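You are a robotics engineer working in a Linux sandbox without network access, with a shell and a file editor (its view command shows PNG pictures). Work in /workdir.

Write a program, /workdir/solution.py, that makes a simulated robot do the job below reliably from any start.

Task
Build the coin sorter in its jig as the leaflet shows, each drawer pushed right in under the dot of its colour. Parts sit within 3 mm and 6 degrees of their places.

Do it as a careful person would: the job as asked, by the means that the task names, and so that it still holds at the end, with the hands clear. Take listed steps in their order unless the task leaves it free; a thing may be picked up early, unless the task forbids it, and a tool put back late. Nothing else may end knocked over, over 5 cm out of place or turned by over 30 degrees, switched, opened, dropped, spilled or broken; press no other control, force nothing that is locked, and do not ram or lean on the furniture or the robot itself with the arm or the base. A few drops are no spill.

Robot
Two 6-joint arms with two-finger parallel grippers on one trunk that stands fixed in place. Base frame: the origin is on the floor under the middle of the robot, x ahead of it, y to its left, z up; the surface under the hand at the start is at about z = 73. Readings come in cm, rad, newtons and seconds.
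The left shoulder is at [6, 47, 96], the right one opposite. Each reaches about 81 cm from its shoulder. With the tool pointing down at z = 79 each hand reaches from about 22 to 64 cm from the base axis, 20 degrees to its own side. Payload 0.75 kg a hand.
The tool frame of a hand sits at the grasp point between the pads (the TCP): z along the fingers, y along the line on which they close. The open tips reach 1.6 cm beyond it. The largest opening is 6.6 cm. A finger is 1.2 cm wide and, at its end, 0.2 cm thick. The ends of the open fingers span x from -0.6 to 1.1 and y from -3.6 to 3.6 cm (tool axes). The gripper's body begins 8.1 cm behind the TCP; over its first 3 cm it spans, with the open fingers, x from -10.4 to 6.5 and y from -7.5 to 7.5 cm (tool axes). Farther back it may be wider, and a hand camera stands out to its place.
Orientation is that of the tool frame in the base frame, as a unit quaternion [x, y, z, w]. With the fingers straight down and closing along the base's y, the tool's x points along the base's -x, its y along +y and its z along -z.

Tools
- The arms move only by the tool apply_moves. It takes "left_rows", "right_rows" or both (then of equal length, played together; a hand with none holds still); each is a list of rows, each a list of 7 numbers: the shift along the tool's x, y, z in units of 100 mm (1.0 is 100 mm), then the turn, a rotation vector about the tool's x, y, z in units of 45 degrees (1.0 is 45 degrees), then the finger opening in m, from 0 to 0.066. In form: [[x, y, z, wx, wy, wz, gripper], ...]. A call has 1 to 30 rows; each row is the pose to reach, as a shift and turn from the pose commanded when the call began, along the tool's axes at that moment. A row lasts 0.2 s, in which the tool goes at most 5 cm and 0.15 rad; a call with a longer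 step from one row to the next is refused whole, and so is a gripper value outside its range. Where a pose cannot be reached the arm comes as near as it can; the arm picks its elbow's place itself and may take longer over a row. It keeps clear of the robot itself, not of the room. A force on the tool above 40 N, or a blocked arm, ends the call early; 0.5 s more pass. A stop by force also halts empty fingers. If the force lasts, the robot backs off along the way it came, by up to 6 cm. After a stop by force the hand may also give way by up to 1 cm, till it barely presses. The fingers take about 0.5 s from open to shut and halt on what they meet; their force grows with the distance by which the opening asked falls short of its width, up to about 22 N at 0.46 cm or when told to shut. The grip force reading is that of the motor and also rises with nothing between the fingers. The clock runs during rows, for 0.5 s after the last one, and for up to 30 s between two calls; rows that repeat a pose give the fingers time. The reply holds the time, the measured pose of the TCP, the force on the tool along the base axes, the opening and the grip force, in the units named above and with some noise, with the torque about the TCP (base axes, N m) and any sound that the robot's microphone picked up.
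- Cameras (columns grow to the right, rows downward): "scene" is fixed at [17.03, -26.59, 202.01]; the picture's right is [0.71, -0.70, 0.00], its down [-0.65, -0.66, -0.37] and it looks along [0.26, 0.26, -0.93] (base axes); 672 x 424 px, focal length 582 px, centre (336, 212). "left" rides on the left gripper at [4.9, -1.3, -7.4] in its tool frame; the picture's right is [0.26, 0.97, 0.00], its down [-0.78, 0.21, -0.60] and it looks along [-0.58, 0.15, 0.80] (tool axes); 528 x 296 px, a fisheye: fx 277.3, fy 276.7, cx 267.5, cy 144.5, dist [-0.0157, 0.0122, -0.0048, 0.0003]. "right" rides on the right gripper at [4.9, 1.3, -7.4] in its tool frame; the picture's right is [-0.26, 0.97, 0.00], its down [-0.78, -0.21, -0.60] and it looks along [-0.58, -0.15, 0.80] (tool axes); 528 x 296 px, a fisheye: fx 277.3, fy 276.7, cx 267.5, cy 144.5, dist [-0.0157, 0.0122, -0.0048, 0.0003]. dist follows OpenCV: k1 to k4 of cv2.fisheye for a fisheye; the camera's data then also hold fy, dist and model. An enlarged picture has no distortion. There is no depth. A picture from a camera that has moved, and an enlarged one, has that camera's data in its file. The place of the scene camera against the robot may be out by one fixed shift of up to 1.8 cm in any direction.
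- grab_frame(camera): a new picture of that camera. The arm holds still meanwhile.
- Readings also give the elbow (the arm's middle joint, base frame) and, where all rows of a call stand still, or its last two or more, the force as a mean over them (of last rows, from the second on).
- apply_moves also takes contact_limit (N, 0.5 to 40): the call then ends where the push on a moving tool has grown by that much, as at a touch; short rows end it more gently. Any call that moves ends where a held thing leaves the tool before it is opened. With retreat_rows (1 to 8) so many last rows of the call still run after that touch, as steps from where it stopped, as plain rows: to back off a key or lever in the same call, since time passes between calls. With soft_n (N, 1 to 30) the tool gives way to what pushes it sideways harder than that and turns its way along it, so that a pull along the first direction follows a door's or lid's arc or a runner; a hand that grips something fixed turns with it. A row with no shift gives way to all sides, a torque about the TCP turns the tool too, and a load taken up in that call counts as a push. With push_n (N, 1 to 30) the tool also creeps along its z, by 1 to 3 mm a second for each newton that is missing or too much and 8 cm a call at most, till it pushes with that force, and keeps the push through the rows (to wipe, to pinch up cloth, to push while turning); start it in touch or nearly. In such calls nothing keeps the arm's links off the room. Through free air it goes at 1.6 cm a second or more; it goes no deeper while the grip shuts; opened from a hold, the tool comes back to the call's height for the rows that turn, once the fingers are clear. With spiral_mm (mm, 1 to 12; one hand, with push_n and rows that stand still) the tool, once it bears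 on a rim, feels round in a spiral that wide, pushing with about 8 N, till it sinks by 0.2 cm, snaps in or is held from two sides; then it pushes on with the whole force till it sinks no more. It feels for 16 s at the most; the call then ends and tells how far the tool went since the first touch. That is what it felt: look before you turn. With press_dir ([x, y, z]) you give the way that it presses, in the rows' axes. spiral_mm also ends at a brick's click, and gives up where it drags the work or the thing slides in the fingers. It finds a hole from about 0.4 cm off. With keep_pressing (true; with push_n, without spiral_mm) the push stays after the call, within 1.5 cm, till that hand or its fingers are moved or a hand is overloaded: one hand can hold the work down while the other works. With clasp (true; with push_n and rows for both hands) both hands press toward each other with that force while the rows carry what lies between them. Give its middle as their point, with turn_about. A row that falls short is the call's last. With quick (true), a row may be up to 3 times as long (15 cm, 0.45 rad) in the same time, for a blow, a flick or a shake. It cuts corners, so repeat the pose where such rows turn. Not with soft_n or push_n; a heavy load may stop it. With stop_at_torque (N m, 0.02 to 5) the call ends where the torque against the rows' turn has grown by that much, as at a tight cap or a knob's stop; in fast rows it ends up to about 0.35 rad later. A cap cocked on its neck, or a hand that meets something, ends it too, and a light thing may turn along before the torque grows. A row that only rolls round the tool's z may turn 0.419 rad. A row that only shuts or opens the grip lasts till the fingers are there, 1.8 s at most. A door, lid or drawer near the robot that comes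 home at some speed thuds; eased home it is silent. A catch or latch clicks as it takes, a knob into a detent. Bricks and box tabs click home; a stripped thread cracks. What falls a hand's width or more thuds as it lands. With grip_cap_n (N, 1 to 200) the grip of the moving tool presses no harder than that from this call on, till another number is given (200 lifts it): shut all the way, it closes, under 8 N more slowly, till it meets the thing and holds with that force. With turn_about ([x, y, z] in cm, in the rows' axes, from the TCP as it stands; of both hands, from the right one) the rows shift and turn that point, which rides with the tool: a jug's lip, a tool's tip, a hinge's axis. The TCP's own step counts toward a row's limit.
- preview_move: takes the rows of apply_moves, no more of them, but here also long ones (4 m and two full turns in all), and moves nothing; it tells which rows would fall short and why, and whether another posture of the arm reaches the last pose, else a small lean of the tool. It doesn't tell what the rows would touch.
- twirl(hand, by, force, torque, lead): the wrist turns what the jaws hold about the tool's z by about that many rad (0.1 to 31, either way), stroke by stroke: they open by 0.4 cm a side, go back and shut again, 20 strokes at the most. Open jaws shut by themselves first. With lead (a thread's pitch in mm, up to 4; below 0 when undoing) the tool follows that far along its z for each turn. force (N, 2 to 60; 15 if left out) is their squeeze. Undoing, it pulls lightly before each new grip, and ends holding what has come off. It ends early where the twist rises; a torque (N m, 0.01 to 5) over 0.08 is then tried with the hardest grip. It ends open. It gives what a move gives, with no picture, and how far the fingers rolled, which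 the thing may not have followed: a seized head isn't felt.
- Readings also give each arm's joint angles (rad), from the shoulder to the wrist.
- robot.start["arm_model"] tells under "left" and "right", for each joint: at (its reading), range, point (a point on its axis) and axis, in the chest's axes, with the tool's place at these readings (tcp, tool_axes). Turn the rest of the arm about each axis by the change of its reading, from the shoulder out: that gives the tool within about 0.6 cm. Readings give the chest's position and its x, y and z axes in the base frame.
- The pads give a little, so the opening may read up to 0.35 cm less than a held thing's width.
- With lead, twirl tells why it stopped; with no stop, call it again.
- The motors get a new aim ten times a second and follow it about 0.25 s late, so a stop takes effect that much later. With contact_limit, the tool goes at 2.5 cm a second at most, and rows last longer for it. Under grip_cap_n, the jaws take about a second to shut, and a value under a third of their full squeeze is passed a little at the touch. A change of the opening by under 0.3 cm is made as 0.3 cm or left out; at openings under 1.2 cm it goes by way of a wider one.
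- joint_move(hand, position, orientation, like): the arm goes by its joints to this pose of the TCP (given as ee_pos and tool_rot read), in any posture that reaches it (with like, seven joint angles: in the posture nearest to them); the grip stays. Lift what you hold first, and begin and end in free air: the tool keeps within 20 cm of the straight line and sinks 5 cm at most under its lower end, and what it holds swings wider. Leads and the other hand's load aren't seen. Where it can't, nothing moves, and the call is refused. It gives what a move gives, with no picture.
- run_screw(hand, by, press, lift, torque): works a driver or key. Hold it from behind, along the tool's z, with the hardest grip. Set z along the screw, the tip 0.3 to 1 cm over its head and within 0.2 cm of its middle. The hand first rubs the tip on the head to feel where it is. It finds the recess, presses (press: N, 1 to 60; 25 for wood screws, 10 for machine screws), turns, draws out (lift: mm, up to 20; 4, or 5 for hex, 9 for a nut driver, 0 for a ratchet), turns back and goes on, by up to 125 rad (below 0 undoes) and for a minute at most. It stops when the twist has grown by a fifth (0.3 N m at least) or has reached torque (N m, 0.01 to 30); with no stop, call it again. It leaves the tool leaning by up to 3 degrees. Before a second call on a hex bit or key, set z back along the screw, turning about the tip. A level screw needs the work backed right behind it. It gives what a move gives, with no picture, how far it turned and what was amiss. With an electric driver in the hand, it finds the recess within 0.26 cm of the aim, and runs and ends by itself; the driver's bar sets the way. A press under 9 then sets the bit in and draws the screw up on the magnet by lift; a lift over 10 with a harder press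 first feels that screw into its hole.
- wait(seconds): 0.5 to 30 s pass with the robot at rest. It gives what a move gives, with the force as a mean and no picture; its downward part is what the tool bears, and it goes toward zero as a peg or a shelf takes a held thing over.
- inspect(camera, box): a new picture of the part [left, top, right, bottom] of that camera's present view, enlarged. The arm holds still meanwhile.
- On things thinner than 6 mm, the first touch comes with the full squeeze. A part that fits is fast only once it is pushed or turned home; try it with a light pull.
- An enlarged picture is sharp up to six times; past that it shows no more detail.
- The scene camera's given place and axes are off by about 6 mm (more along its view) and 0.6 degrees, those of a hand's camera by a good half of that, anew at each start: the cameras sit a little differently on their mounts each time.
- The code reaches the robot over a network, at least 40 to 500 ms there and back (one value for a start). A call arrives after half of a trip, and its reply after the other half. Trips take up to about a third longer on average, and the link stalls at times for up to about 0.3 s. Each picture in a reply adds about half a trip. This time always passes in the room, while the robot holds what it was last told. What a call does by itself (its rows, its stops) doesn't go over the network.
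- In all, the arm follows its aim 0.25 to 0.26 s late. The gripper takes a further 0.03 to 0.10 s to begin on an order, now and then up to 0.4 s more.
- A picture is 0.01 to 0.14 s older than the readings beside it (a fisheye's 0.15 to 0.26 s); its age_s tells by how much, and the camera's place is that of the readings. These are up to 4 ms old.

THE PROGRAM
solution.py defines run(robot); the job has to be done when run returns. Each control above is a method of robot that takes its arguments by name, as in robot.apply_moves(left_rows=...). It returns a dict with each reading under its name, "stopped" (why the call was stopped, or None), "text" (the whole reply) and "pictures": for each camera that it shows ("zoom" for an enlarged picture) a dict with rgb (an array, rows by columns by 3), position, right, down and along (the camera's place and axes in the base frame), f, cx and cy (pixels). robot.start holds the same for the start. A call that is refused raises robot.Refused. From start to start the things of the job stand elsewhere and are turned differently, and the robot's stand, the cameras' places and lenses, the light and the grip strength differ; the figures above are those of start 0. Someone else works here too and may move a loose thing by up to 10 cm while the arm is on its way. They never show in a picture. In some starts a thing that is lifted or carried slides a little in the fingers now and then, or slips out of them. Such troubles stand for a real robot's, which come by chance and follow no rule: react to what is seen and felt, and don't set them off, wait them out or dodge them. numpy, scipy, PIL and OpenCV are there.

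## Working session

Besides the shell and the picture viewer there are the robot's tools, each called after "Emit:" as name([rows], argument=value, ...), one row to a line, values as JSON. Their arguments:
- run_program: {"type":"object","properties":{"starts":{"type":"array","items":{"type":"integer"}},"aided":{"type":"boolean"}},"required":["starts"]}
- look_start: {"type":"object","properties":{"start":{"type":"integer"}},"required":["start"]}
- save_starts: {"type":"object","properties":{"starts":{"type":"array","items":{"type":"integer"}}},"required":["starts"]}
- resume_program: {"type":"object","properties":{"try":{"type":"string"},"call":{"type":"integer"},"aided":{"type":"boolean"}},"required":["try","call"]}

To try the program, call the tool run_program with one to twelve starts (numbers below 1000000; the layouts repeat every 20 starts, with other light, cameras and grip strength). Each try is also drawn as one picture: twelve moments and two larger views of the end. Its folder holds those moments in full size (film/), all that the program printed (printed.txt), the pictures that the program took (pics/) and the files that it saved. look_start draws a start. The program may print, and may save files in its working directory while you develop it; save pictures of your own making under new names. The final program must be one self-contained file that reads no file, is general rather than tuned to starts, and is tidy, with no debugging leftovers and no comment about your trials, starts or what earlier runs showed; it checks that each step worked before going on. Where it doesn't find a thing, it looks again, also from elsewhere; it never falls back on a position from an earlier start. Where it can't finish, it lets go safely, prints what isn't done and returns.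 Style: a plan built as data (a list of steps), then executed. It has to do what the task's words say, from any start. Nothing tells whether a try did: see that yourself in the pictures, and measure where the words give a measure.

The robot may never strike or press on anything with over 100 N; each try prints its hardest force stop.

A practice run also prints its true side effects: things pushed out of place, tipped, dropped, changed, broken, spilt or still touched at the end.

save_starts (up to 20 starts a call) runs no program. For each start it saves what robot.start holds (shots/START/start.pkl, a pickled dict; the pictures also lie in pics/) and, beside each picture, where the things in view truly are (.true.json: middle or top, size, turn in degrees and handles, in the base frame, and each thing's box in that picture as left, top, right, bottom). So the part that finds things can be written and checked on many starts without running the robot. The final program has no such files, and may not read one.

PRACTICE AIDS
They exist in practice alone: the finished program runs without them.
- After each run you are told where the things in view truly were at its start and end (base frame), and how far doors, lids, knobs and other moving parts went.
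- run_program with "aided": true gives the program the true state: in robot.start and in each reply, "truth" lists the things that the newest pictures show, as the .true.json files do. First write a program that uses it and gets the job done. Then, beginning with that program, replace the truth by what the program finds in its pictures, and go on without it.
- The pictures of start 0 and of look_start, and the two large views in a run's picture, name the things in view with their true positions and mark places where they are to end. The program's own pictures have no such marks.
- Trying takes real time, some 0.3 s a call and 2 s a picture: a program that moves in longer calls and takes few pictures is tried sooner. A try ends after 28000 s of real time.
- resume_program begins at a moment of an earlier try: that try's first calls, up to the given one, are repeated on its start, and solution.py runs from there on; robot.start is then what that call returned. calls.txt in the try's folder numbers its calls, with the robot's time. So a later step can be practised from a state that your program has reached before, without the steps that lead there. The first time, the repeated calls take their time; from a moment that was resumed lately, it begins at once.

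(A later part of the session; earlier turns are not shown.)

```bash
cd /workdir; grep -v '^  \[v' runs/010_start0/printed.txt | cut -c1-190
```

```text
1112 points, 82% 287 points, 98% [ 0.01 -0.   -0.01] [ 0.01 -0.03  0.06]
98 points, 65% [-0.08 -0.16 -0.1 ] [ 0.01  0.   -0.  ]
1152 points, 83% 322 points, 97% [-0.   -0.   -0.01] [-0.03 -0.05  0.04]
121 points, 80% [-0.01 -0.09  0.01] [ 0.01  0.01 -0.01]
take wall 825 points, 90% 198 points, 94% [0.   0.05 0.06] [-0.07 -0.02  0.05] 52 points, 84% [-1.85 16.01 -0.  ] [0.03 0.04 0.12]
grip 0.41 [ 0.15 -0.12  0.09] [-0.12  0.15  0.32]
held 768 points, 89% 110 points, 89% [ 0.01  0.07 -0.  ] [-0.01 -0.04 -0.1 ] 40 points, 53% slid [-0.08  0.03 -0.01] [-0.97  1.84  1.52] at [-0.91  9.06  4.17] [-1.35  1.39  1.5 ]
TRIAL left 8.7 -0.25 0
      hover [-0.02 -0.27  1.68] [-10.89   0.16  -0.06] [ 0.3 -1.2  2.4]
      touch [ 0.06 -0.17  1.08] [-10.87  -0.33  -0.31] [-1.1  1.2  8.6]
      swept [-0.02  0.29  0.88] [-11.47  -0.08   0.55] [  7.  -12.7  -1.8]
      upright [0.05 0.21 0.79] [-6.29 -0.36 -0.09] [1.6 0.2 8.9]
      down [0.   0.24 0.06] [-0.17  0.03 -0.06] [1.5 3.  7.4]
in 562 points, 86% 63 points, 72% [-0.    0.    0.02] [0.03 0.07 0.03] 37 points, 64% slid [-0.09 -0.2   0.1 ] [-0.68  0.01 -0.54] at [-1.12  8.69  0.89] [-0.81  0.18 -0.45]
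      SEEN [-0.12 -0.01  0.19] [-0.81  0.18 -0.45] [1.5 3.  7.4]
TRIAL left 8.7 -0.45 0.12
      hover [ 0.15 -0.38  1.73] [-11.35   0.02   0.18] [-4.3  5.1  2.2]
      touch [ 0.12 -0.57  1.3 ] [-10.81  -0.13  -0.31] [-5.7  7.2  9.3]
      swept [-0.1   0.08  0.98] [-11.35   0.02   0.45] [  4.9 -11.2  -1.9]
      upright [-0.26 -0.06  0.44] [-5.55  0.69 -0.35] [-2.   2.1  5.7]
      down [ 0.04 -0.16  0.1 ] [ 0.2  -0.17 -0.17] [-4.2  6.5 11.1]
      down [ 0.07 -0.17  0.09] [ 0.2  -0.17 -0.17] [-3.4  1.1 11.2]
in 560 points, 88% 59 points, 74% [-0.03 -0.   -0.  ] [0.03 0.01 0.04] 27 points, 42% slid [ 0.04  0.19 -0.04] [1.3  0.89 0.12] at [-0.92  8.71  0.73] [ 1.5   0.66 -0.02]
      SEEN [0.08 0.01 0.03] [ 1.5   0.66 -0.02] [-3.4  1.1 11.2]
TRIAL left 8.7 -0.1 -0.12
      hover [-0.12 -0.06  1.53] [-11.     0.02   0.08] [-0.3  1.   1.7]
      touch [-0.23 -0.09  1.09] [-11.03  -0.07  -0.07] [-0.2  0.2  8. ]
      swept [-0.23  0.27  0.91] [-11.42  -0.12   0.38] [ 3.3 -9.8  5.5]
      upright [-0.2   0.18  0.89] [-5.7  -0.03  0.21] [-0.3  1.3  9.1]
      down [-0.12  0.14  0.21] [-0.18  0.11 -0.06] [2.  0.9 7.1]
      down [-0.11  0.09  0.13] [ 0.02 -0.05  0.05] [-1.5  3.5 12.2]
in 565 points, 85% 53 points, 65% [0.04 0.   0.02] [0.04 0.1  0.11] 33 points, 52% slid [-0.04 -0.12  0.02] [-0.87  0.14 -0.26] at [-1.07  8.69  0.86] [-0.83  0.18 -0.12]
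      SEEN [-0.07 -0.01  0.16] [-0.83  0.18 -0.12] [-1.5  3.5 12.2]
held 679 points, 87% 36 points, 62% [ 0.06  0.   -0.01] [ 0.04 -0.05  0.03] 48 points, 57% slid [ 0.42 -0.01  0.04] [ 0.03 -4.29 -0.75] at [-0.69  3.01  4.16] [ 0.13 -4.24 -0.5 ]
TRIAL left 2.9 -0.25 0
      hover [ 0.08 -0.21  1.58] [-10.61  -0.08   0.16] [ 4.8 -9.1 -3.9]
      touch [-0.04 -0.16  1.04] [-11.05   0.35  -0.2 ] [ 0.4 -2.8  4.2]
      swept [-0.1   0.2   0.77] [-11.41   0.31   0.01] [  7.5 -13.2  -0.3]
      upright [-0.1   0.14  0.78] [-5.95  0.11 -0.1 ] [-1.1  3.7  7.1]
      down [-0.08  0.15  0.33] [-0.58  0.38 -0.25] [-0.2  3.5  5.7]
      down [-0.03  0.07  0.08] [-0.13  0.27 -0.14] [-3.1  6.7  9. ]
in 495 points, 83% 10 points, 37% [-0.    0.01 -0.02] [-0.03  0.02 -0.02] 43 points, 62% slid [-0.07 -0.08  0.16] [-0.38 -1.22 -0.14] at [-1.17  2.89  0.91] [-0.59 -0.87 -0.34]
      SEEN [-0.17 -0.01  0.21] [-0.59 -0.87 -0.34] [-3.1  6.7  9. ]
TRIAL left 2.9 -0.45 0.12
      hover [ 0.1  -0.33  1.56] [-10.71  -0.08  -0.11] [ 1.7 -1.3  1.5]
      touch [-0.03 -0.32  1.16] [-10.82   0.18   0.1 ] [-3.8  7.4  5.9]
      swept [-0.13  0.18  0.91] [-11.58   0.44   0.63] [  5.8 -13.2  -2.6]
      upright [-0.35  0.07  0.42] [-5.6   0.71  0.22] [-3.1  4.   5.8]
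      down [-0.2  -0.09  0.12] [-0.13  0.12  0.04] [-4.5  7.1  9.6]
      down [-0.09 -0.11  0.06] [ 0.02  0.11 -0.01] [-5.3  6.7  9.5]
in 480 points, 83% 8 points, 32% [-0.01 -0.   -0.01] [-0.03  0.02 -0.01] 39 points, 57% slid [-0.01  0.1   0.07] [1.13 0.52 0.18] at [-1.11  2.88  0.85] [1.14 0.64 0.18]
      SEEN [-0.11 -0.02  0.15] [1.14 0.64 0.18] [-5.3  6.7  9.5]
TRIAL left 2.9 -0.1 -0.12
      hover [-0.15 -0.08  1.87] [-10.91   0.44  -0.14] [ 6.1 -8.7 -5.1]
      touch [-0.16 -0.11  1.21] [-11.25  -0.4   -0.19] [0.3 0.9 3.6]
      swept [-0.24  0.2   0.94] [-11.16  -0.4    0.38] [  3.2 -10.3   4.5]
      upright [-0.32  0.08  0.67] [-5.85  0.01  0.03] [-1.2  2.9  4.9]
      down [-0.24  0.    0.24] [ 0.12 -0.1   0.16] [-4.2  7.5  9.4]
      down [-0.11 -0.03  0.17] [ 0.23 -0.25 -0.05] [-3.1  6.7  9.6]
in 480 points, 81% 7 points, 33% [-0.02  0.01 -0.  ] [0.01 0.   0.02] 43 points, 65% slid [ 0.02 -0.02  0.07] [-0.26 -0.16  0.09] at [-1.12  2.87  0.94] [ 0.02 -0.42  0.07]
      SEEN [-0.12 -0.03  0.24] [ 0.02 -0.42  0.07] [-3.1  6.7  9.6]
held 661 points, 89% 67 points, 62% [ 0.02  0.03 -0.03] [ 0.06 -0.1  -0.  ] 55 points, 71% slid [ 0.16  0.02 -0.12] [ 0.6  -1.2  -0.21] at [-1.   -2.73  4.27] [ 1.17 -1.47 -0.5 ]
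TRIAL left -2.9 -0.25 0
      hover [ 0.04 -0.26  1.69] [-11.18  -0.13   0.11] [ 3.  -4.4 -3.8]
      touch [-0.11 -0.19  1.16] [-11.27  -0.21   0.06] [-0.2 -1.8  2.3]
      swept [-0.14  0.26  0.94] [-11.22  -0.11   0.48] [  7.6 -16.9  -2.1]
      upright [-0.14  0.14  0.97] [-5.9  -0.16  0.08] [-3.   5.7  6.6]
      down [0.03 0.11 0.46] [-0.32  0.09 -0.06] [-2.4  8.6  3.6]
      down [0.04 0.06 0.04] [-0.06  0.24 -0.06] [-2.2  7.3  5.1]
in 445 points, 84% 9 points, 53% [ 0.   -0.02 -0.02] [-0.02 -0.05 -0.04] 46 points, 66% slid [-0.13 -0.01  0.06] [-1.18  0.92 -0.07] at [-1.11 -2.92  0.79] [-1.33  1.21 -0.17]
      SEEN [-0.11 -0.02  0.09] [-1.33  1.21 -0.17] [-2.2  7.3  5.1]
TRIAL left -2.9 -0.45 0.12
      hover [ 0.14 -0.41  1.65] [-10.96  -0.25   0.  ] [  6.5 -11.4  -4.6]
      touch [ 0.04 -0.29  1.17] [-11.12   0.35   0.32] [-1.8  1.8  3.9]
      swept [-0.06  0.21  0.92] [-11.57   0.63   0.23] [  6.9 -16.4  -2. ]
      upright [-0.25  0.11  0.62] [-5.99  0.54 -0.12] [-4.1  5.7  5.2]
      down [-0.16 -0.02  0.16] [-0.25  0.54 -0.28] [-7.5 12.   6.9]
      down [-0.14 -0.06  0.15] [-0.25  0.54 -0.28] [-6.3  9.2  8.4]
in 459 points, 84% 8 points, 44% [-0.02  0.   -0.  ] [-0.02 -0.06 -0.06] 41 points, 56% slid [0.   0.01 0.01] [0.49 0.32 0.15] at [-1.16 -2.93  0.88] [ 0.24  0.83 -0.16]
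      SEEN [-0.16 -0.03  0.18] [ 0.24  0.83 -0.16] [-6.3  9.2  8.4]
TRIAL left -2.9 -0.1 -0.12
      hover [-0.11 -0.1   1.85] [-10.87  -0.22  -0.12] [  6.4 -11.4  -4.5]
      touch [-0.28  0.01  1.13] [-11.34   0.14   0.3 ] [ 0.8 -1.4  3.2]
      swept [-0.29  0.27  0.87] [-11.13   0.05   0.41] [ 0.8 -5.5  5.9]
      upright [-0.29  0.18  0.8 ] [-5.96  0.2   0.11] [-2.4  5.2  5.7]
      down [-0.24  0.17  0.23] [-0.43  0.24  0.13] [-2.1  7.6  6.1]
      down [-0.23  0.08  0.24] [-0.27  0.24  0.08] [-4.3  9.5  7.7]
in 476 points, 84% 6 points, 35% [-0.02  0.   -0.02] [-0.03 -0.04 -0.06] 52 points, 70% slid [ 0.1  -0.1  -0.02] [-0.86 -1.35 -0.54] at [-1.13 -2.92  0.9 ] [-1.14 -1.1  -0.46]
      SEEN [-0.13 -0.02  0.2 ] [-1.14 -1.1  -0.46] [-4.3  9.5  7.7]
offered 634 points, 78% 133 points, 95% [ 0.01 -0.08  0.08] [-0.22  0.32 -0.07] 51 points, 77% slid [0.24 0.04 0.03] [ 1.   -2.36  0.57] at [-11.09  -0.54   7.89] [ -1.9   -3.21 -89.96]
taker 814 points, 80% 144 points, 87% [-0.04 -0.02 -0.01] [-0.29 -0.15  0.17]
taker 747 points, 90% 166 points, 76% [-0.01 -0.02  0.04] [-0.24  0.01  0.11] 74 points, 79% [-0.27 -0.06 -0.03] [ 0.52 -1.51 -0.34]
grip 0.41 [-0.04 -0.03  0.1 ] [-0.03  0.3  -0.13]
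taken 675 points, 86% 147 points, 82% [ 0.02  0.03 -0.01] [-0.11 -0.06  0.12] 70 points, 75% slid [-0.07 -0.15 -0.13] [0.23 1.4  0.17] at [-10.95  -0.27   7.68] [-5.71  3.8  89.78]
held 711 points, 86% 128 points, 84% [ 0.08  0.06 -0.03] [ 0.38  0.08 -0.09] 75 points, 78% slid [ 0.02  0.02 -0.02] [-0.31 -0.45 -0.  ] at [-0.93 -8.37  4.09] [ 0.41 -0.43 -0.39]
TRIAL right 8.7 -0.25 0
      hover [0.01 0.23 1.64] [10.89  0.01  0.11] [ 1.1  1.4 -4.4]
      touch [-0.05  0.19  1.35] [11.31  0.04 -0.19] [0.2 1.  3. ]
      swept [-0.06 -0.37  0.93] [11.54  0.2  -0.85] [1.  5.2 4.2]
      upright [-0.14 -0.32  0.99] [ 6.31  0.19 -0.46] [-2.4 -2.1  5.7]
      down [-0.07 -0.24  0.91] [ 0.56  0.16 -0.13] [-2.  -5.1  6.7]
in 589 points, 87% 107 points, 82% [ 0.07  0.12 -0.02] [ 0.16  0.26 -0.21] 65 points, 74% slid [-0.09  0.17  0.05] [1.66 0.51 0.54] at [-1.17 -8.68  1.64] [2.06 0.88 0.28]
      SEEN [-0.17  0.02  0.94] [2.06 0.88 0.28] [-2.  -5.1  6.7]
TRIAL right 8.7 -0.45 0.12
      hover [0.11 0.54 1.57] [11.05  0.04 -0.06] [-4.  -5.   3.2]
      touch [0.09 0.52 1.19] [10.94 -0.08  0.14] [-2.3 -0.5  8.8]
      swept [-0.07 -0.07  0.85] [11.3  -0.   -0.05] [ 4.  12.4 -1. ]
      upright [-0.09  0.01  0.4 ] [5.81 0.48 0.3 ] [-1.  -2.   7.9]
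      down [0.08 0.13 0.02] [-0.14  0.05  0.5 ] [-4.  -6.5 11.8]
in 496 points, 84% 85 points, 69% [ 0.06  0.11 -0.03] [ 0.16  0.27 -0.19] 54 points, 66% slid [-0.05 -0.2   0.03] [-1.38  0.11 -0.63] at [-0.97 -8.73  0.73] [-1.48  0.21 -0.11]
      SEEN [ 0.03 -0.03  0.03] [-1.48  0.21 -0.11] [-4.  -6.5 11.8]
TRIAL right 8.7 -0.1 -0.12
      hover [-0.11  0.09  1.66] [10.88  0.08  0.  ] [-3.7 -5.3  3.4]
      touch [-0.11 -0.03  1.1 ] [11.11 -0.18 -0.41] [-3.4 -3.4  8.4]
      swept [ 0.02 -0.3   1.09] [11.31 -0.41 -0.55] [2.9 8.3 7.8]
      upright [ 0.06 -0.44  1.09] [ 5.73 -0.31 -0.25] [-2.6 -3.8 10.7]
      down [ 0.15 -0.3   1.11] [-0.17 -0.5   0.11] [-4.8 -7.1 12.9]
in 500 points, 85% 106 points, 79% [ 0.02  0.08 -0.01] [ 0.11  0.21 -0.27] 65 points, 68% slid [ 0.07 -0.02  0.02] [-0.63  0.11 -0.15] at [-0.81 -9.04  1.85] [-0.83 -0.42 -0.16]
      SEEN [ 0.19 -0.34  1.15] [-0.83 -0.42 -0.16] [-4.8 -7.1 12.9]
held 600 points, 94% 86 points, 73% [ 0.04  0.04 -0.03] [-0.01  0.07 -0.1 ] 64 points, 72% slid [ 0.06  0.02 -0.01] [ 0.38 -0.11 -0.13] at [-0.64 -2.67  4.95] [ 1.09 -0.83 -0.44]
TRIAL right 2.9 -0.25 0
      hover [-0.06  0.29  1.61] [11.21  0.03  0.01] [ 0.  -1.1 -1.4]
      touch [-0.03  0.3   1.37] [11.21  0.04  0.01] [-5.7 -7.   3.2]
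      swept [ 0.13 -0.35  1.08] [11.   -0.23 -0.77] [1.9 6.5 6.5]
      upright [ 0.17 -0.74  1.09] [ 5.55  0.01 -0.83] [-2.1 -7.2  5.3]
      down [ 0.16 -0.53  1.07] [-0.13 -0.08 -0.27] [-5.  -8.5  7.7]
in 440 points, 86% 39 points, 60% [ 0.01  0.03 -0.03] [ 0.05  0.11 -0.18] 66 points, 70% slid [-0.11 -0.    0.04] [-0.15  1.14  0.14] at [-0.98 -3.44  1.79] [-0.2   1.11 -0.24]
      SEEN [ 0.02 -0.54  1.09] [-0.2   1.11 -0.24] [-5.  -8.5  7.7]
TRIAL right 2.9 -0.45 0.12
      hover [0.18 0.42 1.43] [11.   -0.11 -0.07] [-1.2 -4.8  3.4]
      touch [0.2  0.46 1.16] [10.92 -0.34  0.29] [-1.2 -1.   6. ]
      swept [ 0.15 -0.29  0.91] [11.38 -0.08 -0.51] [ 4.2  9.9 -1.1]
      upright [-0.1  -0.1   0.54] [5.9  0.19 0.16] [-5.  -5.1  8.6]
      down [ 0.06 -0.03 -0.02] [-0.32  0.3   0.23] [-5.4 -8.5  8.6]
in 472 points, 92% 10 points, 26% [-0.    0.05  0.  ] [ 0.05  0.12 -0.14] 43 points, 60% slid [-0.02 -0.01  0.04] [ 0.12 -0.52  0.09] at [-0.98 -2.9   0.76] [-0.2  -0.2   0.36]
      SEEN [0.02 0.   0.06] [-0.2  -0.2   0.36] [-5.4 -8.5  8.6]
TRIAL right 2.9 -0.1 -0.12
      hover [-0.07  0.16  1.82] [11.43  0.15 -0.08] [-4.6 -6.9  2.1]
      touch [-0.24 -0.    0.89] [10.97  0.2   0.06] [0.7 0.2 2.7]
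      swept [-0.23 -0.22  0.79] [11.08  0.07 -0.14] [ 4.4 11.4  0.9]
      upright [-0.23 -0.17  0.62] [5.72 0.07 0.09] [-1.8 -2.5  6.4]
      down [-0.17 -0.11  0.17] [-0.28  0.04  0.04] [-3.6 -5.2  7.8]
      down [-0.06 -0.06  0.07] [-0.34 -0.11  0.14] [-4.6 -5.5 10.3]
in 445 points, 82% 11 points, 26% [-0.02  0.03 -0.01] [ 0.05  0.08 -0.09] 47 points, 63% slid [0.09 0.08 0.08] [ 0.52 -0.19  0.18] at [-0.99 -2.89  0.83] [ 0.19 -0.34  0.37]
      SEEN [0.01 0.01 0.13] [ 0.19 -0.34  0.37] [-4.6 -5.5 10.3]
held 657 points, 91% 57 points, 61% [ 0.03  0.01 -0.02] [-0.06  0.1  -0.05] 59 points, 72% slid [ 0.25 -0.04 -0.03] [-0.13 -2.61 -0.27] at [-0.55  2.75  4.98] [ 0.17 -2.71 -0.69]
TRIAL right -2.9 -0.25 0
      hover [-0.05  0.22  1.38] [10.79  0.14  0.07] [ 5.8 11.1 -4.6]
      touch [-0.06  0.18  1.06] [11.26  0.28 -0.06] [-1.1 -1.5  4.8]
      swept [-0.11 -0.19  0.9 ] [11.79  0.18 -0.54] [ 4.5 11.5 -1.3]
      upright [-0.04 -0.12  0.82] [ 6.05  0.23 -0.34] [-1.8 -5.4  5.1]
      down [ 0.03 -0.1   0.07] [ 0.57  0.38 -0.16] [-4.4 -9.3  4.2]
in 457 points, 87% 2 points, 20% [0.01 0.   0.03] [ 0.15  0.12 -0.09] 48 points, 66% slid [0.01 0.09 0.08] [ 0.85 -1.15  0.28] at [-0.97  2.9   0.91] [ 1.65 -0.75  0.06]
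      SEEN [0.03 0.   0.21] [ 1.65 -0.75  0.06] [-4.4 -9.3  4.2]
TRIAL right -2.9 -0.45 0.12
      hover [0.02 0.46 1.53] [10.96  0.18 -0.11] [ 0.  -3.  -2.6]
      touch [0.15 0.41 1.24] [10.7  -0.31 -0.1 ] [-5.  -6.3  6.6]
      swept [ 0.16 -0.25  1.23] [11.33 -0.54 -0.77] [3.8 9.6 2.6]
      upright [ 0.27 -0.45  1.24] [ 4.97 -0.57 -0.33] [-1.6 -0.1 10.2]
      down [ 0.3  -0.34  1.2 ] [-0.32 -0.51 -0.01] [ -6.3 -11.2  10.9]
in 463 points, 84% 1 points, 8% [ 0.01  0.   -0.03] [ 0.05  0.07 -0.06] 59 points, 63% slid [ 0.22 -0.16 -0.02] [-1.63 -1.07 -0.18] at [-0.48  2.39  1.82] [-2.04 -1.63 -0.17]
      SEEN [ 0.52 -0.51  1.12] [-2.04 -1.63 -0.17] [ -6.3 -11.2  10.9]
TRIAL right -2.9 -0.1 -0.12
      hover [-0.13  0.1   1.86] [11.22  0.1   0.06] [ 3.2  5.  -0.1]
      touch [-0.13  0.    1.02] [11.22  0.29 -0.18] [-5.2 -7.6  4.5]
      swept [ 0.03 -0.27  1.06] [11.18 -0.1  -0.59] [3.1 8.8 2.9]
      upright [ 0.13 -0.56  1.05] [ 5.49 -0.03 -0.65] [-4.6 -9.7  7.3]
      down [ 0.16 -0.4   1.06] [-0.2  -0.21 -0.23] [ -7.4 -12.    9.4]
in 512 points, 89% 2 points, 13% [-0.03 -0.01 -0.01] [ 0.15  0.04 -0.05] 58 points, 63% slid [ 0.01 -0.02  0.03] [-0.29 -0.4   0.02] at [-0.87  2.47  1.8 ] [-0.38 -0.63 -0.21]
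      SEEN [ 0.13 -0.43  1.1 ] [-0.38 -0.63 -0.21] [ -7.4 -12.    9.4]
```

```bash
cd /workdir/dev; ls -la; cat mk.sh; cat p0_head.py p1_shapes.py
```

```text
total 41724
drwxr-xr-x 2 agent agent     4096 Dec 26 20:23 .
drwxr-xr-x 7 agent agent     4096 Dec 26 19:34 ..
-rw-r--r-- 1 agent agent     2378 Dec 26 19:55 G.pkl
-rw-r--r-- 1 agent agent     1092 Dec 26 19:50 arm_dev.py
-rw-r--r-- 1 agent agent     2955 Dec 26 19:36 base0.py
-rw-r--r-- 1 agent agent 11972810 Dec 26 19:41 cams.pkl
-rw-r--r-- 1 agent agent     3539 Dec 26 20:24 dbg.py
-rw-r--r-- 1 agent agent     1036 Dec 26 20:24 e1.py
-rw-r--r-- 1 agent agent    43328 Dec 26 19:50 fine.npy
-rw-r--r-- 1 agent agent     2642 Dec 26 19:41 gridfit.py
-rw-r--r-- 1 agent agent 13423651 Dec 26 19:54 hand4.pkl
-rwxr-xr-x 1 agent agent      149 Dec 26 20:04 mk.sh
-rw-r--r-- 1 agent agent     1191 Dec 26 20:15 p0_head.py
-rw-r--r-- 1 agent agent     6062 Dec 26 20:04 p1_shapes.py
-rw-r--r-- 1 agent agent    15397 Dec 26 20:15 p2_vision.py
-rw-r--r-- 1 agent agent    10630 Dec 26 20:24 p3_arm.py
-rw-r--r-- 1 agent agent     5307 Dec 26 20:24 p4_world.py
-rw-r--r-- 1 agent agent     5373 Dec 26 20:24 p5_steps.py
-rw-r--r-- 1 agent agent     2129 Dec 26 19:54 pfit.py
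-rw-r--r-- 1 agent agent 17103084 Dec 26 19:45 scams.pkl
-rw-r--r-- 1 agent agent     5946 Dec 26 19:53 shapes_dev.py
-rw-r--r-- 1 agent agent     1113 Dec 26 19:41 t1.py
-rw-r--r-- 1 agent agent      859 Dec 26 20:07 t10.py
-rw-r--r-- 1 agent agent     1444 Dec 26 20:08 t11.py
-rw-r--r-- 1 agent agent      785 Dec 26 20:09 t12.py
-rw-r--r-- 1 agent agent      705 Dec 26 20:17 t13.py
-rw-r--r-- 1 agent agent     1057 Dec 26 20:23 t14.py
-rw-r--r-- 1 agent agent     1863 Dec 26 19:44 t2.py
-rw-r--r-- 1 agent agent     1812 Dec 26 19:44 t3.py
-rw-r--r-- 1 agent agent      928 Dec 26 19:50 t4.py
-rw-r--r-- 1 agent agent     1303 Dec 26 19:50 t5.py
-rw-r--r-- 1 agent agent     1257 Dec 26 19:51 t6.py
-rw-r--r-- 1 agent agent      922 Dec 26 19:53 t7.py
-rw-r--r-- 1 agent agent     2170 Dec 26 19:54 t8.py
-rw-r--r-- 1 agent agent      782 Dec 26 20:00 t9.py
-rw-r--r-- 1 agent agent     1720 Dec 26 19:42 util.py
-rw-r--r-- 1 agent agent     1145 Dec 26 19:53 vdev.py
#!/bin/sh
cd /workdir/dev; cat p0_head.py p1_shapes.py p2_vision.py p3_arm.py p4_world.py "$@" > ../solution.py; cd ..; python3 -c "import solution"
"""Builds the cardboard coin sorter: four walls, the chute, three drawers."""
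import math

import cv2
import numpy as np
from numpy.linalg import inv, norm
from scipy.spatial import cKDTree
from scipy.spatial.transform import Rotation

X, Y, Z = np.eye(3)
DEG = math.pi / 180


# ---------------------------------------------------------------- poses (4 x 4, cm)

def pose(position=(0, 0, 0), turn=(0, 0, 0)):
    T = np.eye(4)
    T[:3, :3] = Rotation.from_rotvec(np.asarray(turn, float)).as_matrix()
    T[:3, 3] = position
    return T


def carry(T, points):
    return np.asarray(points, float) @ T[:3, :3].T + T[:3, 3]


def turn_of(T):
    return Rotation.from_matrix(T[:3, :3]).as_rotvec()


def nudged(T, step):
    """T shifted by step[:3] and turned about its own origin by step[3:], in the outer axes."""
    U = pose(T[:3, 3] + step[:3], step[3:])
    U[:3, :3] = U[:3, :3] @ T[:3, :3]
    return U


def gap(goal, T):
    """The step that nudges T onto goal."""
    return np.r_[goal[:3, 3] - T[:3, 3], turn_of(goal @ inv(T))]


def yaw_of(T):
    return math.atan2(T[1, 0] - T[0, 1], T[0, 0] + T[1, 1])


def unit(v):
    return v / (norm(v, axis=-1, keepdims=True) + 1e-12)



# ---------------------------------------------------------------- materials

OTHER, MAT, BLUE, DARKBLUE, SLOT, CARD, FLUTE, WOOD, GREY, RED, YELLOW, WHITE, RAMP, BLACK, SHADE = range(15)
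MAT_RGB = (75, 100, 92)
# Ranges of warmth, greenness and log brightness, once the mat has been brought to MAT_RGB.
LOOKS = {
    OTHER: ((-.03, .05), (-.03, .04), (0, 1.5)),
    MAT: ((-.10, -.03), (.10, .19), (-.9, .4)),
    BLUE: ((-.42, -.2), (-.17, -.04), (-.1, 1)),
    DARKBLUE: ((-.5, -.13), (-.2, 0), (-1.6, -.45)),
    SLOT: ((-.5, .25), (-.25, .1), (-4, -.6)),
    CARD: ((.1, .25), (-.02, .07), (-1.3, .8)),
    FLUTE: ((.05, .25), (-.02, .08), (-1.6, .9)),
    WOOD: ((.07, .25), (-.02, .07), (-.5, 1.2)),
    GREY: ((-.04, .03), (-.04, .03), (-1.2, .8)),
    RED: ((.25, .8), (-.8, -.2), (-2, .6)),
    YELLOW: ((.29, .6), (.03, .25), (-1.2, .8)),
    WHITE: ((-.02, .06), (-.03, .04), (-.6, 1.2)),
    RAMP: ((-.03, .05), (-.03, .03), (.2, 1.3)),
    BLACK: ((-.08, .08), (-.06, .06), (-3, -.75)),
    SHADE: ((.03, .3), (-.05, .08), (-3, 0)),
}
FAMILY = np.arange(len(LOOKS))
FAMILY[[FLUTE, WOOD, SHADE]] = CARD
FAMILY[[WHITE, RAMP, GREY]] = OTHER


# ---------------------------------------------------------------- solids, as lists of (corners, material)

def flat(outline, axis, level):
    return np.insert(np.asarray(outline, float), axis, level, axis=1)


def normal_of(corners):
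    return unit(np.cross(corners, np.roll(corners, -1, 0)).sum(0))


def facing(corners, direction):
    return corners if normal_of(corners) @ direction > 0 else corners[::-1]


def loft(rings, face, rim=None):
    if normal_of(rings[0]) @ (rings[-1].mean(0) - rings[0].mean(0)) < 0:
        rings = [ring[::-1] for ring in rings]
    sides = [(np.array([a[k - 1], a[k], b[k], b[k - 1]]), face if rim is None else rim)
             for a, b in zip(rings, rings[1:]) for k in range(len(a))]
    return [(rings[0][::-1], face), (rings[-1], face)] + sides


def plate(outline, axis, low, high, face, rim=None):
    return loft([flat(outline, axis, low), flat(outline, axis, high)], face, rim)


def decal(outline, axis, level, side, material):
    return [(facing(flat(outline, axis, level + 0.003 * side), side * np.eye(3)[axis]), material)]


def rect(a0, a1, b0, b1):
    return [(a0, b0), (a1, b0), (a1, b1), (a0, b1)]


def block(x0, x1, y0, y1, height, material):
    return plate(rect(x0, x1, y0, y1), 2, 0, height, material)


def circle(a, b, radius, count=16):
    return [(a + radius * math.cos(t), b + radius * math.sin(t)) for t in np.arange(count) * 2 * math.pi / count]


def rounded(a, b, radius):
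    return [(sa * (a - radius) + radius * math.cos(t), sb * (b - radius) + radius * math.sin(t))
            for k, (sa, sb) in enumerate(((1, 1), (-1, 1), (-1, -1), (1, -1)))
            for t in (k + np.arange(4) / 3) * math.pi / 2]


# ---------------------------------------------------------------- the kit (x: to the rail, y: to the high end)

SLOTS = (8.7, 2.9, -2.9, -8.7)
DOTS = {WHITE: (5.8, 0.62), YELLOW: (0.0, 0.71), RED: (-5.8, 0.83)}  # place along the chute, radius
DECK, RAIL, TAB, NOTCH_FLOOR, NOTCH_DEPTH = 1.8, 4.37, 1.1, 6.5, 1.2
JIG_ON_MAT = pose((-1, 0, 0))
GRID = np.array([(x - .02, y, 0, 0, 1, 0) for x in range(-15, 16, 2) for y in np.arange(-30.8, 31, .4)
                 if abs(y % 2 - 1) > .3]
                + [(x, y - .03, 0, 1, 0, 0) for y in range(-31, 32, 2) for x in np.arange(-14.8, 15, .4)
                   if abs(x % 2 - 1) > .3])


def mat_solids():
    return [[(flat(rect(-16, 16, -32, 32), 2, 0), MAT)]]


def plinth_solids():
    outline = rounded(5.5, 10.5, 0.6)
    return ([plate(outline, 2, 0, 0.65, SHADE), plate(outline, 2, 0.65, DECK, BLUE, DARKBLUE),
             plate(rect(RAIL, 5.08, -9.5, 9.5), 2, DECK, 3.0, WOOD)]
            + [decal(rect(-2.53, 2.53, y - 0.28, y + 0.28), 2, DECK, 1, SLOT) for y in SLOTS])


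def jig_solids():
    return ([block(5.55 * s, 6.13 * s, -6.3, 6.3, 1.0, GREY) for s in (1, -1)]
            + [block(-3.27, 3.27, 10.57 * s, 11.15 * s, 1.0, GREY) for s in (1, -1)])


def rack_solids():
    return [block(-2.5, 2.5, 0.285 * s, 0.86 * s, 1.4, GREY) for s in (1, -1)]


def wall_solids():
    half = [(2.3, 0), (2.5, 0.4), (2.5, TAB), (4.3, TAB), (4.3, 7.9), (2.25, 7.9), (2.05, 7.5), (2.05, NOTCH_FLOOR)]
    return [plate(half + [(-x, z) for x, z in half[::-1]], 1, -0.25, 0.25, CARD, FLUTE)]


def chute_top(y):
    return 3.8 + max(y + 4.08, 0) * 0.4


def chute_solids():
    side = [(10.3, 0)] + [(y, chute_top(y)) for y in (10.3, -4.08, -10.3)] + [(-10.3, 0)]
    for y in SLOTS[::-1]:
        notch = [(0.47, 0), (0.29, 0.4), (0.29, NOTCH_DEPTH)]
        side += [(y - a, z) for a, z in notch] + [(y + a, z) for a, z in notch[::-1]]
    solids = [plate(side, 0, x, x + 0.5, CARD, FLUTE) for x in (-2.0, 1.5)]
    solids.append(plate(rect(-1.5, 1.5, 1.4, 3.8), 1, -10.3, -9.8, CARD, FLUTE))
    for ends in ((10.3, 7.19), (4.58, 1.54), (-1.31, -4.16)):
        ramp = [(y, chute_top(y) - 0.855) for y in ends] + [(y, chute_top(y) - 1.055) for y in ends[::-1]]
        solids.append(plate(ramp, 0, -1.5, 1.5, RAMP))
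    return solids + [decal(circle(y, 2.17, radius), 0, x, s, colour) for colour, (y, radius) in DOTS.items()
                     for x, s in ((-2.0, -1), (-1.5, 1), (1.5, -1), (2.0, 1))]


def drawer_solids(colour):
    knob = [flat(circle(0, 2.0, radius, 10), 0, -4 - out) for radius, out in ((0.5, 0), (0.71, 0.95), (0.57, 1.3))]
    return ([plate(rect(-4, 4, -2.55, 2.55), 2, 0, 0.3, colour, SHADE), loft(knob, WOOD)]
            + [plate(rect(-4, 3.7, 0.3, 3.6), 1, y, y + 0.3, colour, FLUTE) for y in (-2.55, 2.25)]
            + [plate(rect(-2.25, 2.25, 0.3, 3.6), 0, x, x + 0.3, colour, FLUTE) for x in (-4, 3.7)])


def finger_solids(side):
    sections = ((1.48, -0.1, 0.9, 0, 0.17), (-4, -2.14, 1.92, 0.55, 2.6), (-8, -2.7, 2, 1, 2.6))
    blade = [flat(rect(x0, x1, side * y0, side * y1), 2, z) for z, x0, x1, y0, y1 in sections]
    return [loft(blade, BLACK), plate(circle(1.92, -5.11, 0.85, 12), 1, side * 0.78, side * 2.6, BLACK)]
```

```bash
cd /workdir/dev; cat p2_vision.py
```

```text
# ---------------------------------------------------------------- pictures

def spots_on(corners, step):
    """Evenly spread points inside a flat face."""
    along = unit(corners[1] - corners[0])
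    axes = np.array([along, np.cross(normal_of(corners), along)])
    outline = np.float32((corners - corners[0]) @ axes.T)
    low, size = outline.min(0), np.ptp(outline, axis=0)
    counts = np.maximum(1, (size / step).round().astype(int))
    lattice = low + (np.indices(counts).reshape(2, -1).T + 0.5) / counts * size
    inside = [cv2.pointPolygonTest(outline, tuple(map(float, point)), False) > 0 for point in lattice]
    return corners[0] + lattice[inside] @ axes


class Shape:
    """A rigid thing as flat faces, with points along its edges and the faces that meet there."""

    def __init__(self, *solids):
        self.faces, self.material, points, tangents, sides = [], [], [], [], []
        for solid in solids:
            first = len(self.faces)
            owner = {}
            for corners, material in solid:
                for a, b in zip(corners, np.roll(corners, -1, 0)):
                    owner[tuple(a.round(4)), tuple(b.round(4))] = len(self.faces)
                self.faces.append(corners)
                self.material.append(material)
            for face, corners in enumerate(self.faces[first:], first):
                for a, b in zip(corners, np.roll(corners, -1, 0)):
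                    count = math.ceil(norm(b - a) / 0.16)
                    points.append(a + np.outer((np.arange(count) + 0.5) / count, b - a))
                    tangents += [unit(b - a)] * count
                    sides += [(face, owner.get((tuple(b.round(4)), tuple(a.round(4))), -1))] * count
        self.points, self.tangents, self.sides = np.vstack(points), np.array(tangents), np.array(sides)
        self.normals = np.array([normal_of(corners) for corners in self.faces])
        self.anchors = np.array([corners[0] for corners in self.faces])
        self.corners = np.vstack(self.faces)
        self.starts = np.cumsum([0] + [len(corners) for corners in self.faces])
        spots = [spots_on(corners, 0.45) for corners in self.faces]
        self.spots, self.spot_face = np.vstack(spots), np.repeat(range(len(spots)), [len(s) for s in spots])
        cloud = np.vstack([self.points, self.spots])
        self.cloud = cloud[np.unique((cloud / 0.3).round(), axis=0, return_index=True)[1]]

    def turned_to(self, eye):
        return ((eye - self.anchors) * self.normals).sum(1) > 1e-3


class Body:
    """A shape at a pose in the mat's frame."""

    def __init__(self, name, shape, T):
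        self.name, self.shape, self.T = name, shape, T


def in_front(corners, near=0.4):
    kept = []
    for a, b in zip(corners, np.roll(corners, -1, 0)):
        if a[2] >= near:
            kept.append(a)
        if (a[2] >= near) != (b[2] >= near):
            kept.append(a + (b - a) * (near - a[2]) / (b[2] - a[2]))
    return np.array(kept)


def sample(image, uv):
    uv = (uv - 0.5).astype(np.float32)
    return cv2.remap(image, uv[..., 0], uv[..., 1], cv2.INTER_LINEAR, borderMode=cv2.BORDER_REPLICATE)


class View:
    """An undistorted picture and its camera's pose in the mat's frame."""

    def __init__(self, picture, T, gains):
        self.rgb = np.asarray(picture["rgb"], np.float32)
        self.f, self.centre = picture["f"], np.array([picture["cx"], picture["cy"]])
        self.size = np.array(self.rgb.shape[1::-1])
        self.T = T
        self.set_gains(gains)

    def set_gains(self, gains):
        self.gains = gains
        self.even = cv2.GaussianBlur(self.rgb * np.float32(gains), (0, 0), 0.7)
        r, g, b = cv2.split(cv2.GaussianBlur(self.even, (0, 0), 0.8))
        total = r + g + b + 3
        self.traits = ((r - b) / total, (2 * g - r - b) / total, np.log(total / sum(MAT_RGB)))
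        self.likes = {}

    def like(self, material):
        """For each pixel, how much it looks like the material, from 0 to 1."""
        if material not in self.likes:
            far = sum((np.maximum(np.maximum(low - trait, trait - high), 0) / soft) ** 2
                      for trait, (low, high), soft in zip(self.traits, LOOKS[material], (0.025, 0.025, 0.15)))
            self.likes[material] = np.exp(-0.5 * far)
        return self.likes[material]

    def balance(self, bodies, loosely=False):
        """Sets the colour gains so that the mat has its usual colour."""
        mat = self.render(bodies)[1] == MAT
        if not loosely:
            mat &= (self.traits[1] > 0.07) & (abs(self.traits[0] + 0.06) < 0.07)
        if mat.sum() > 1500:
            colour = np.median(self.rgb[mat], 0)
            lit = np.percentile(self.rgb[mat].sum(1), 70) / colour.sum()
            self.set_gains(np.array(MAT_RGB) / (colour * lit))

    def project(self, points):
        local = carry(inv(self.T), points)
        depth = np.maximum(local[..., 2], 1e-3)
        return local[..., :2] / depth[..., None] * self.f + self.centre, depth

    def inside(self, uv, margin):
        return ((uv > margin) & (uv < self.size - margin)).all(-1)

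    def ray(self, uv):
        local = (np.asarray(uv, float) - self.centre) / self.f
        return np.concatenate([local, np.ones_like(local[..., :1])], -1) @ self.T[:3, :3].T

    def render(self, bodies):
        """Nearness (1 / depth), material and body number of what each pixel should show."""
        width, height = self.size
        nearness = np.zeros((height, width), np.float32)
        material = np.zeros((height, width), np.uint8)
        number = np.full((height, width), -1, np.int8)
        xs, ys = (np.float32((np.arange(n) + 0.5 - c) / self.f) for n, c in zip(self.size, self.centre))
        for index, body in enumerate(bodies):
            shape, M = body.shape, inv(self.T) @ body.T
            corners, normals = carry(M, shape.corners), shape.normals @ M[:3, :3].T
            for face in np.flatnonzero(shape.turned_to(inv(M)[:3, 3])):
                ring = corners[shape.starts[face]:shape.starts[face + 1]]
                a, b, c = np.float32(normals[face] / (normals[face] @ ring[0]))
                if ring[:, 2].min() < 0.4:
                    ring = in_front(ring)
                    if len(ring) < 3:
                        continue
                uv = ring[:, :2] / ring[:, 2:] * self.f + self.centre - 0.5
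                x0, y0 = np.maximum(uv.min(0), 0).astype(int)
                x1, y1 = np.minimum(uv.max(0) + 2, self.size).astype(int)
                if x1 <= x0 or y1 <= y0:
                    continue
                mask = np.zeros((y1 - y0, x1 - x0), np.uint8)
                cv2.fillPoly(mask, [((uv - (x0, y0)) * 8).round().astype(np.int32)], 1, shift=3)
                here = np.minimum(a * xs[x0:x1] + b * ys[y0:y1, None] + c, 1 / ring[:, 2].min())
                mask = (mask > 0) & (here > nearness[y0:y1, x0:x1])
                nearness[y0:y1, x0:x1][mask] = here[mask]
                material[y0:y1, x0:x1][mask] = shape.material[face]
                number[y0:y1, x0:x1][mask] = index
        return nearness, material, number

    def across(self, points, tangents):
        """Pixels of the points, and the unit vectors across their edges."""
        uv, depth = self.project(points)
        along = unit(self.project(points + 0.01 * tangents)[0] - uv)
        return uv, along[:, ::-1] * (1, -1), depth

    def edges(self, bodies, index, maps):
        """The visible points of a body's edges that part two unlike materials."""
        nearness, material, number = maps
        shape, T = bodies[index].shape, bodies[index].T
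        front = np.append(shape.turned_to(carry(inv(T), self.T[:3, 3])), False)
        own, twin = shape.sides.T
        picked = np.flatnonzero(front[own] & (~front[twin] | (own < twin)))
        points, tangents = carry(T, shape.points[picked]), shape.tangents[picked] @ T[:3, :3].T
        uv, normal, depth = self.across(points, tangents)
        ok = self.inside(uv, 6) & (depth > 1)
        picked, points, uv, normal, depth = picked[ok], points[ok], uv[ok], normal[ok], depth[ok]
        (iu, iv), (ou, ov), (cu, cv) = ((uv + k * normal).astype(int).T for k in (2.5, -2.5, -1))
        inner, outer = material[iv, iu], material[ov, ou]
        ok = (number[iv, iu] == index) & (FAMILY[inner] != FAMILY[outer])
        ok &= nearness[cv, cu] * (depth - 0.1 - 6 * depth / self.f) < 1
        cell = (uv // 5).astype(int) @ (1, 1000) + 10 ** 6 * own[picked]
        keep = np.flatnonzero(ok)[np.unique(cell[ok], return_index=True)[1]]
        return Marks(self, points[keep], uv[keep], normal[keep], inner[keep], outer[keep], picked[keep])

    def grid(self, maps):
        """The points of the mat's grid lines that are in plain sight."""
        clear = cv2.erode(np.uint8((maps[1] == MAT) & (self.like(MAT) > 0.3)), np.ones((9, 9), np.uint8))
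        uv, normal, depth = self.across(GRID[:, :3], GRID[:, 3:])
        ok = np.flatnonzero(self.inside(uv, 8) & (depth > 1) & (depth < self.f / 9))
        ok = ok[clear[uv[ok, 1].astype(int), uv[ok, 0].astype(int)] > 0]
        ok = ok[np.unique((uv[ok] // 9).astype(int) @ (1, 1000), return_index=True)[1]]
        return Marks(self, GRID[ok, :3], uv[ok], normal[ok], None, None, ok)


class Marks:
    """Points of the model in one view, and how well the picture fits each at offsets across it."""

    def __init__(self, view, points, uv, normal, inner, outer, index):
        self.view, self.points, self.uv, self.normal = view, points, uv, normal
        self.inner, self.outer, self.index = inner, outer, index

    def profile(self, image, reach, which=slice(None)):
        uv, normal = self.uv[which], self.normal[which]
        line = uv[:, None] + np.arange(-reach, reach + 1)[:, None] * normal[:, None]
        along = normal[:, None, ::-1] * (1, -1)
        return np.mean([sample(image, line + k * along) for k in (-2, 0, 2)], 0)

    def search(self, reach):
        """Sets fit (per point and offset) and offset (the same, refined below a pixel)."""
        steps = np.arange(-reach, reach + 1)
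        self.fit = np.zeros((len(self.uv), len(steps)))
        self.offset = self.fit + steps
        if not len(self.uv):
            return self
        colour = self.profile(self.view.even, reach + 4)
        at = lambda a, k: a[:, 4 + k:a.shape[1] - 4 + k]
        if self.inner is None:
            light = np.log(colour.sum(2) + 10)
            low, peak, high = (at(light, k) - (at(light, k - 3) + at(light, k + 3)) / 2 for k in (-1, 0, 1))
            ridge = at(light, 0) - np.maximum(at(light, -4), at(light, 4))
            self.fit = 0.7 * np.clip(ridge / 0.04, 0, 1) ** 2
        else:
            for materials, sign in ((self.inner, 1), (self.outer, -1)):
                for material in np.unique(materials):
                    which = materials == material
                    like = self.profile(self.view.like(material), reach + 4, which)
                    step = at(like, 3) + at(like, 4) - at(like, -3) - at(like, -4)
                    self.fit[which] += sign * step / 4
            self.fit = np.clip(self.fit * 1.2, 0, 1) ** 2
            contrast = unit(at(colour, 3) - at(colour, -3))
            low, peak, high = (((at(colour, k + 1) - at(colour, k - 1)) * contrast).sum(2) for k in (-1, 0, 1))
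            self.fit *= np.clip(peak / 6, 0, 1)
        self.fit *= (peak >= low) & (peak > high)
        self.offset += np.clip(0.5 * (low - high) / np.minimum(low - 2 * peak + high, -1e-6), -0.5, 0.5)
        return self

    def shifts(self, T):
        """How far each point moves across its edge when T carries it, and the rates per nudge of T."""
        view = self.view
        points = carry(T, self.points)
        uv, depth = view.project(points)
        slope = np.c_[self.normal * view.f, -((uv - view.centre) * self.normal).sum(1)] / depth[:, None]
        slope = slope @ view.T[:3, :3].T
        return ((uv - self.uv) * self.normal).sum(1), slope, points

    def support(self, T=np.eye(4), within=1.5):
        """The number of points that the picture confirms."""
        near = abs(self.offset - self.shifts(T)[0][:, None]) < within
        return int(((self.fit * near).max(1, initial=0) > 0.15).sum())


def settle(marks, T, prior, stiffness, reach):
    """The pose, near prior, at which the marks (taken at pose T) best meet their edges."""
    back, spread, information = inv(T), reach / 2, stiffness
    while True:
        information, pull = stiffness.copy(), stiffness @ gap(prior, T)
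        for m in marks:
            shift, slope, points = m.shifts(T @ back)
            miss = m.offset - shift[:, None]
            weight = m.fit * np.exp(-0.5 * (miss / spread) ** 2)
            total = weight.sum(1)
            miss = (weight * miss).sum(1) / (total + 1e-9)
            weight = np.minimum(total, 1) / max(1.0, spread / 3) ** 2
            rates = np.c_[slope, np.cross(points - T[:3, 3], slope)]
            information += rates.T @ (rates * weight[:, None])
            pull += rates.T @ (weight * miss)
        T = nudged(T, np.linalg.solve(information, pull))
        if spread <= max(0.8, reach / 12):
            return T, information
        spread *= 0.8


def stiffness_of(shift, turn, axes=np.eye(3)):
    """The weight of a guess that is good to so many cm and degrees along the given axes."""
    both = np.kron(np.eye(2), axes)
    return both @ np.diag(1 / np.r_[np.ones(3) * shift, np.ones(3) * turn * DEG] ** 2) @ both.T


class Fit:
    """A fitted pose: how many edge points confirm it, what share that is, and how sure it is."""

    def __init__(self, marks, moved, information):
        self.count = sum(m.support(moved) for m in marks)
        self.share = self.count / max(1, sum(len(m.uv) for m in marks))
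        self.information = information
        self.doubt = np.sqrt(np.diag(inv(information)))

    def __repr__(self):
        return f"{self.count} points, {self.share:.0%}"


def fit_camera(view, bodies, landmarks, shift, turn, reaches):
    """Moves the view's camera till the landmarks and the grid lie where the picture shows them.

    bodies() gives all that is in sight, with what rides on the camera placed anew."""
    prior = view.T
    for reach in reaches:
        scene = bodies()
        maps = view.render(scene)
        marks = [view.edges(scene, k, maps).search(reach) for k, body in enumerate(scene) if body in landmarks]
        lines = [view.grid(maps).search(reach)] if reach <= 8 else []
        stiffness = stiffness_of(shift, turn)
        T, information = settle(marks + lines, view.T, view.T @ inv(prior) @ view.T, stiffness, reach)
        fit = Fit(marks, T @ inv(view.T), information)
        fit.grid = Fit(lines, T @ inv(view.T), information)
        view.T = view.T @ inv(T) @ view.T
    return fit


def fit_body(views, bodies, parts, stiffness, reaches):
    """Moves the parts as one, about the first, till the views show them where they are."""
    prior = parts[0].T
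    for reach in reaches:
        marks = []
        for view in views:
            maps = view.render(bodies)
            marks += [view.edges(bodies, bodies.index(part), maps).search(reach) for part in parts]
        T, information = settle(marks, parts[0].T, prior, stiffness, reach)
        moved = T @ inv(parts[0].T)
        for part in parts:
            part.T = moved @ part.T
    return Fit(marks, moved, information)
```

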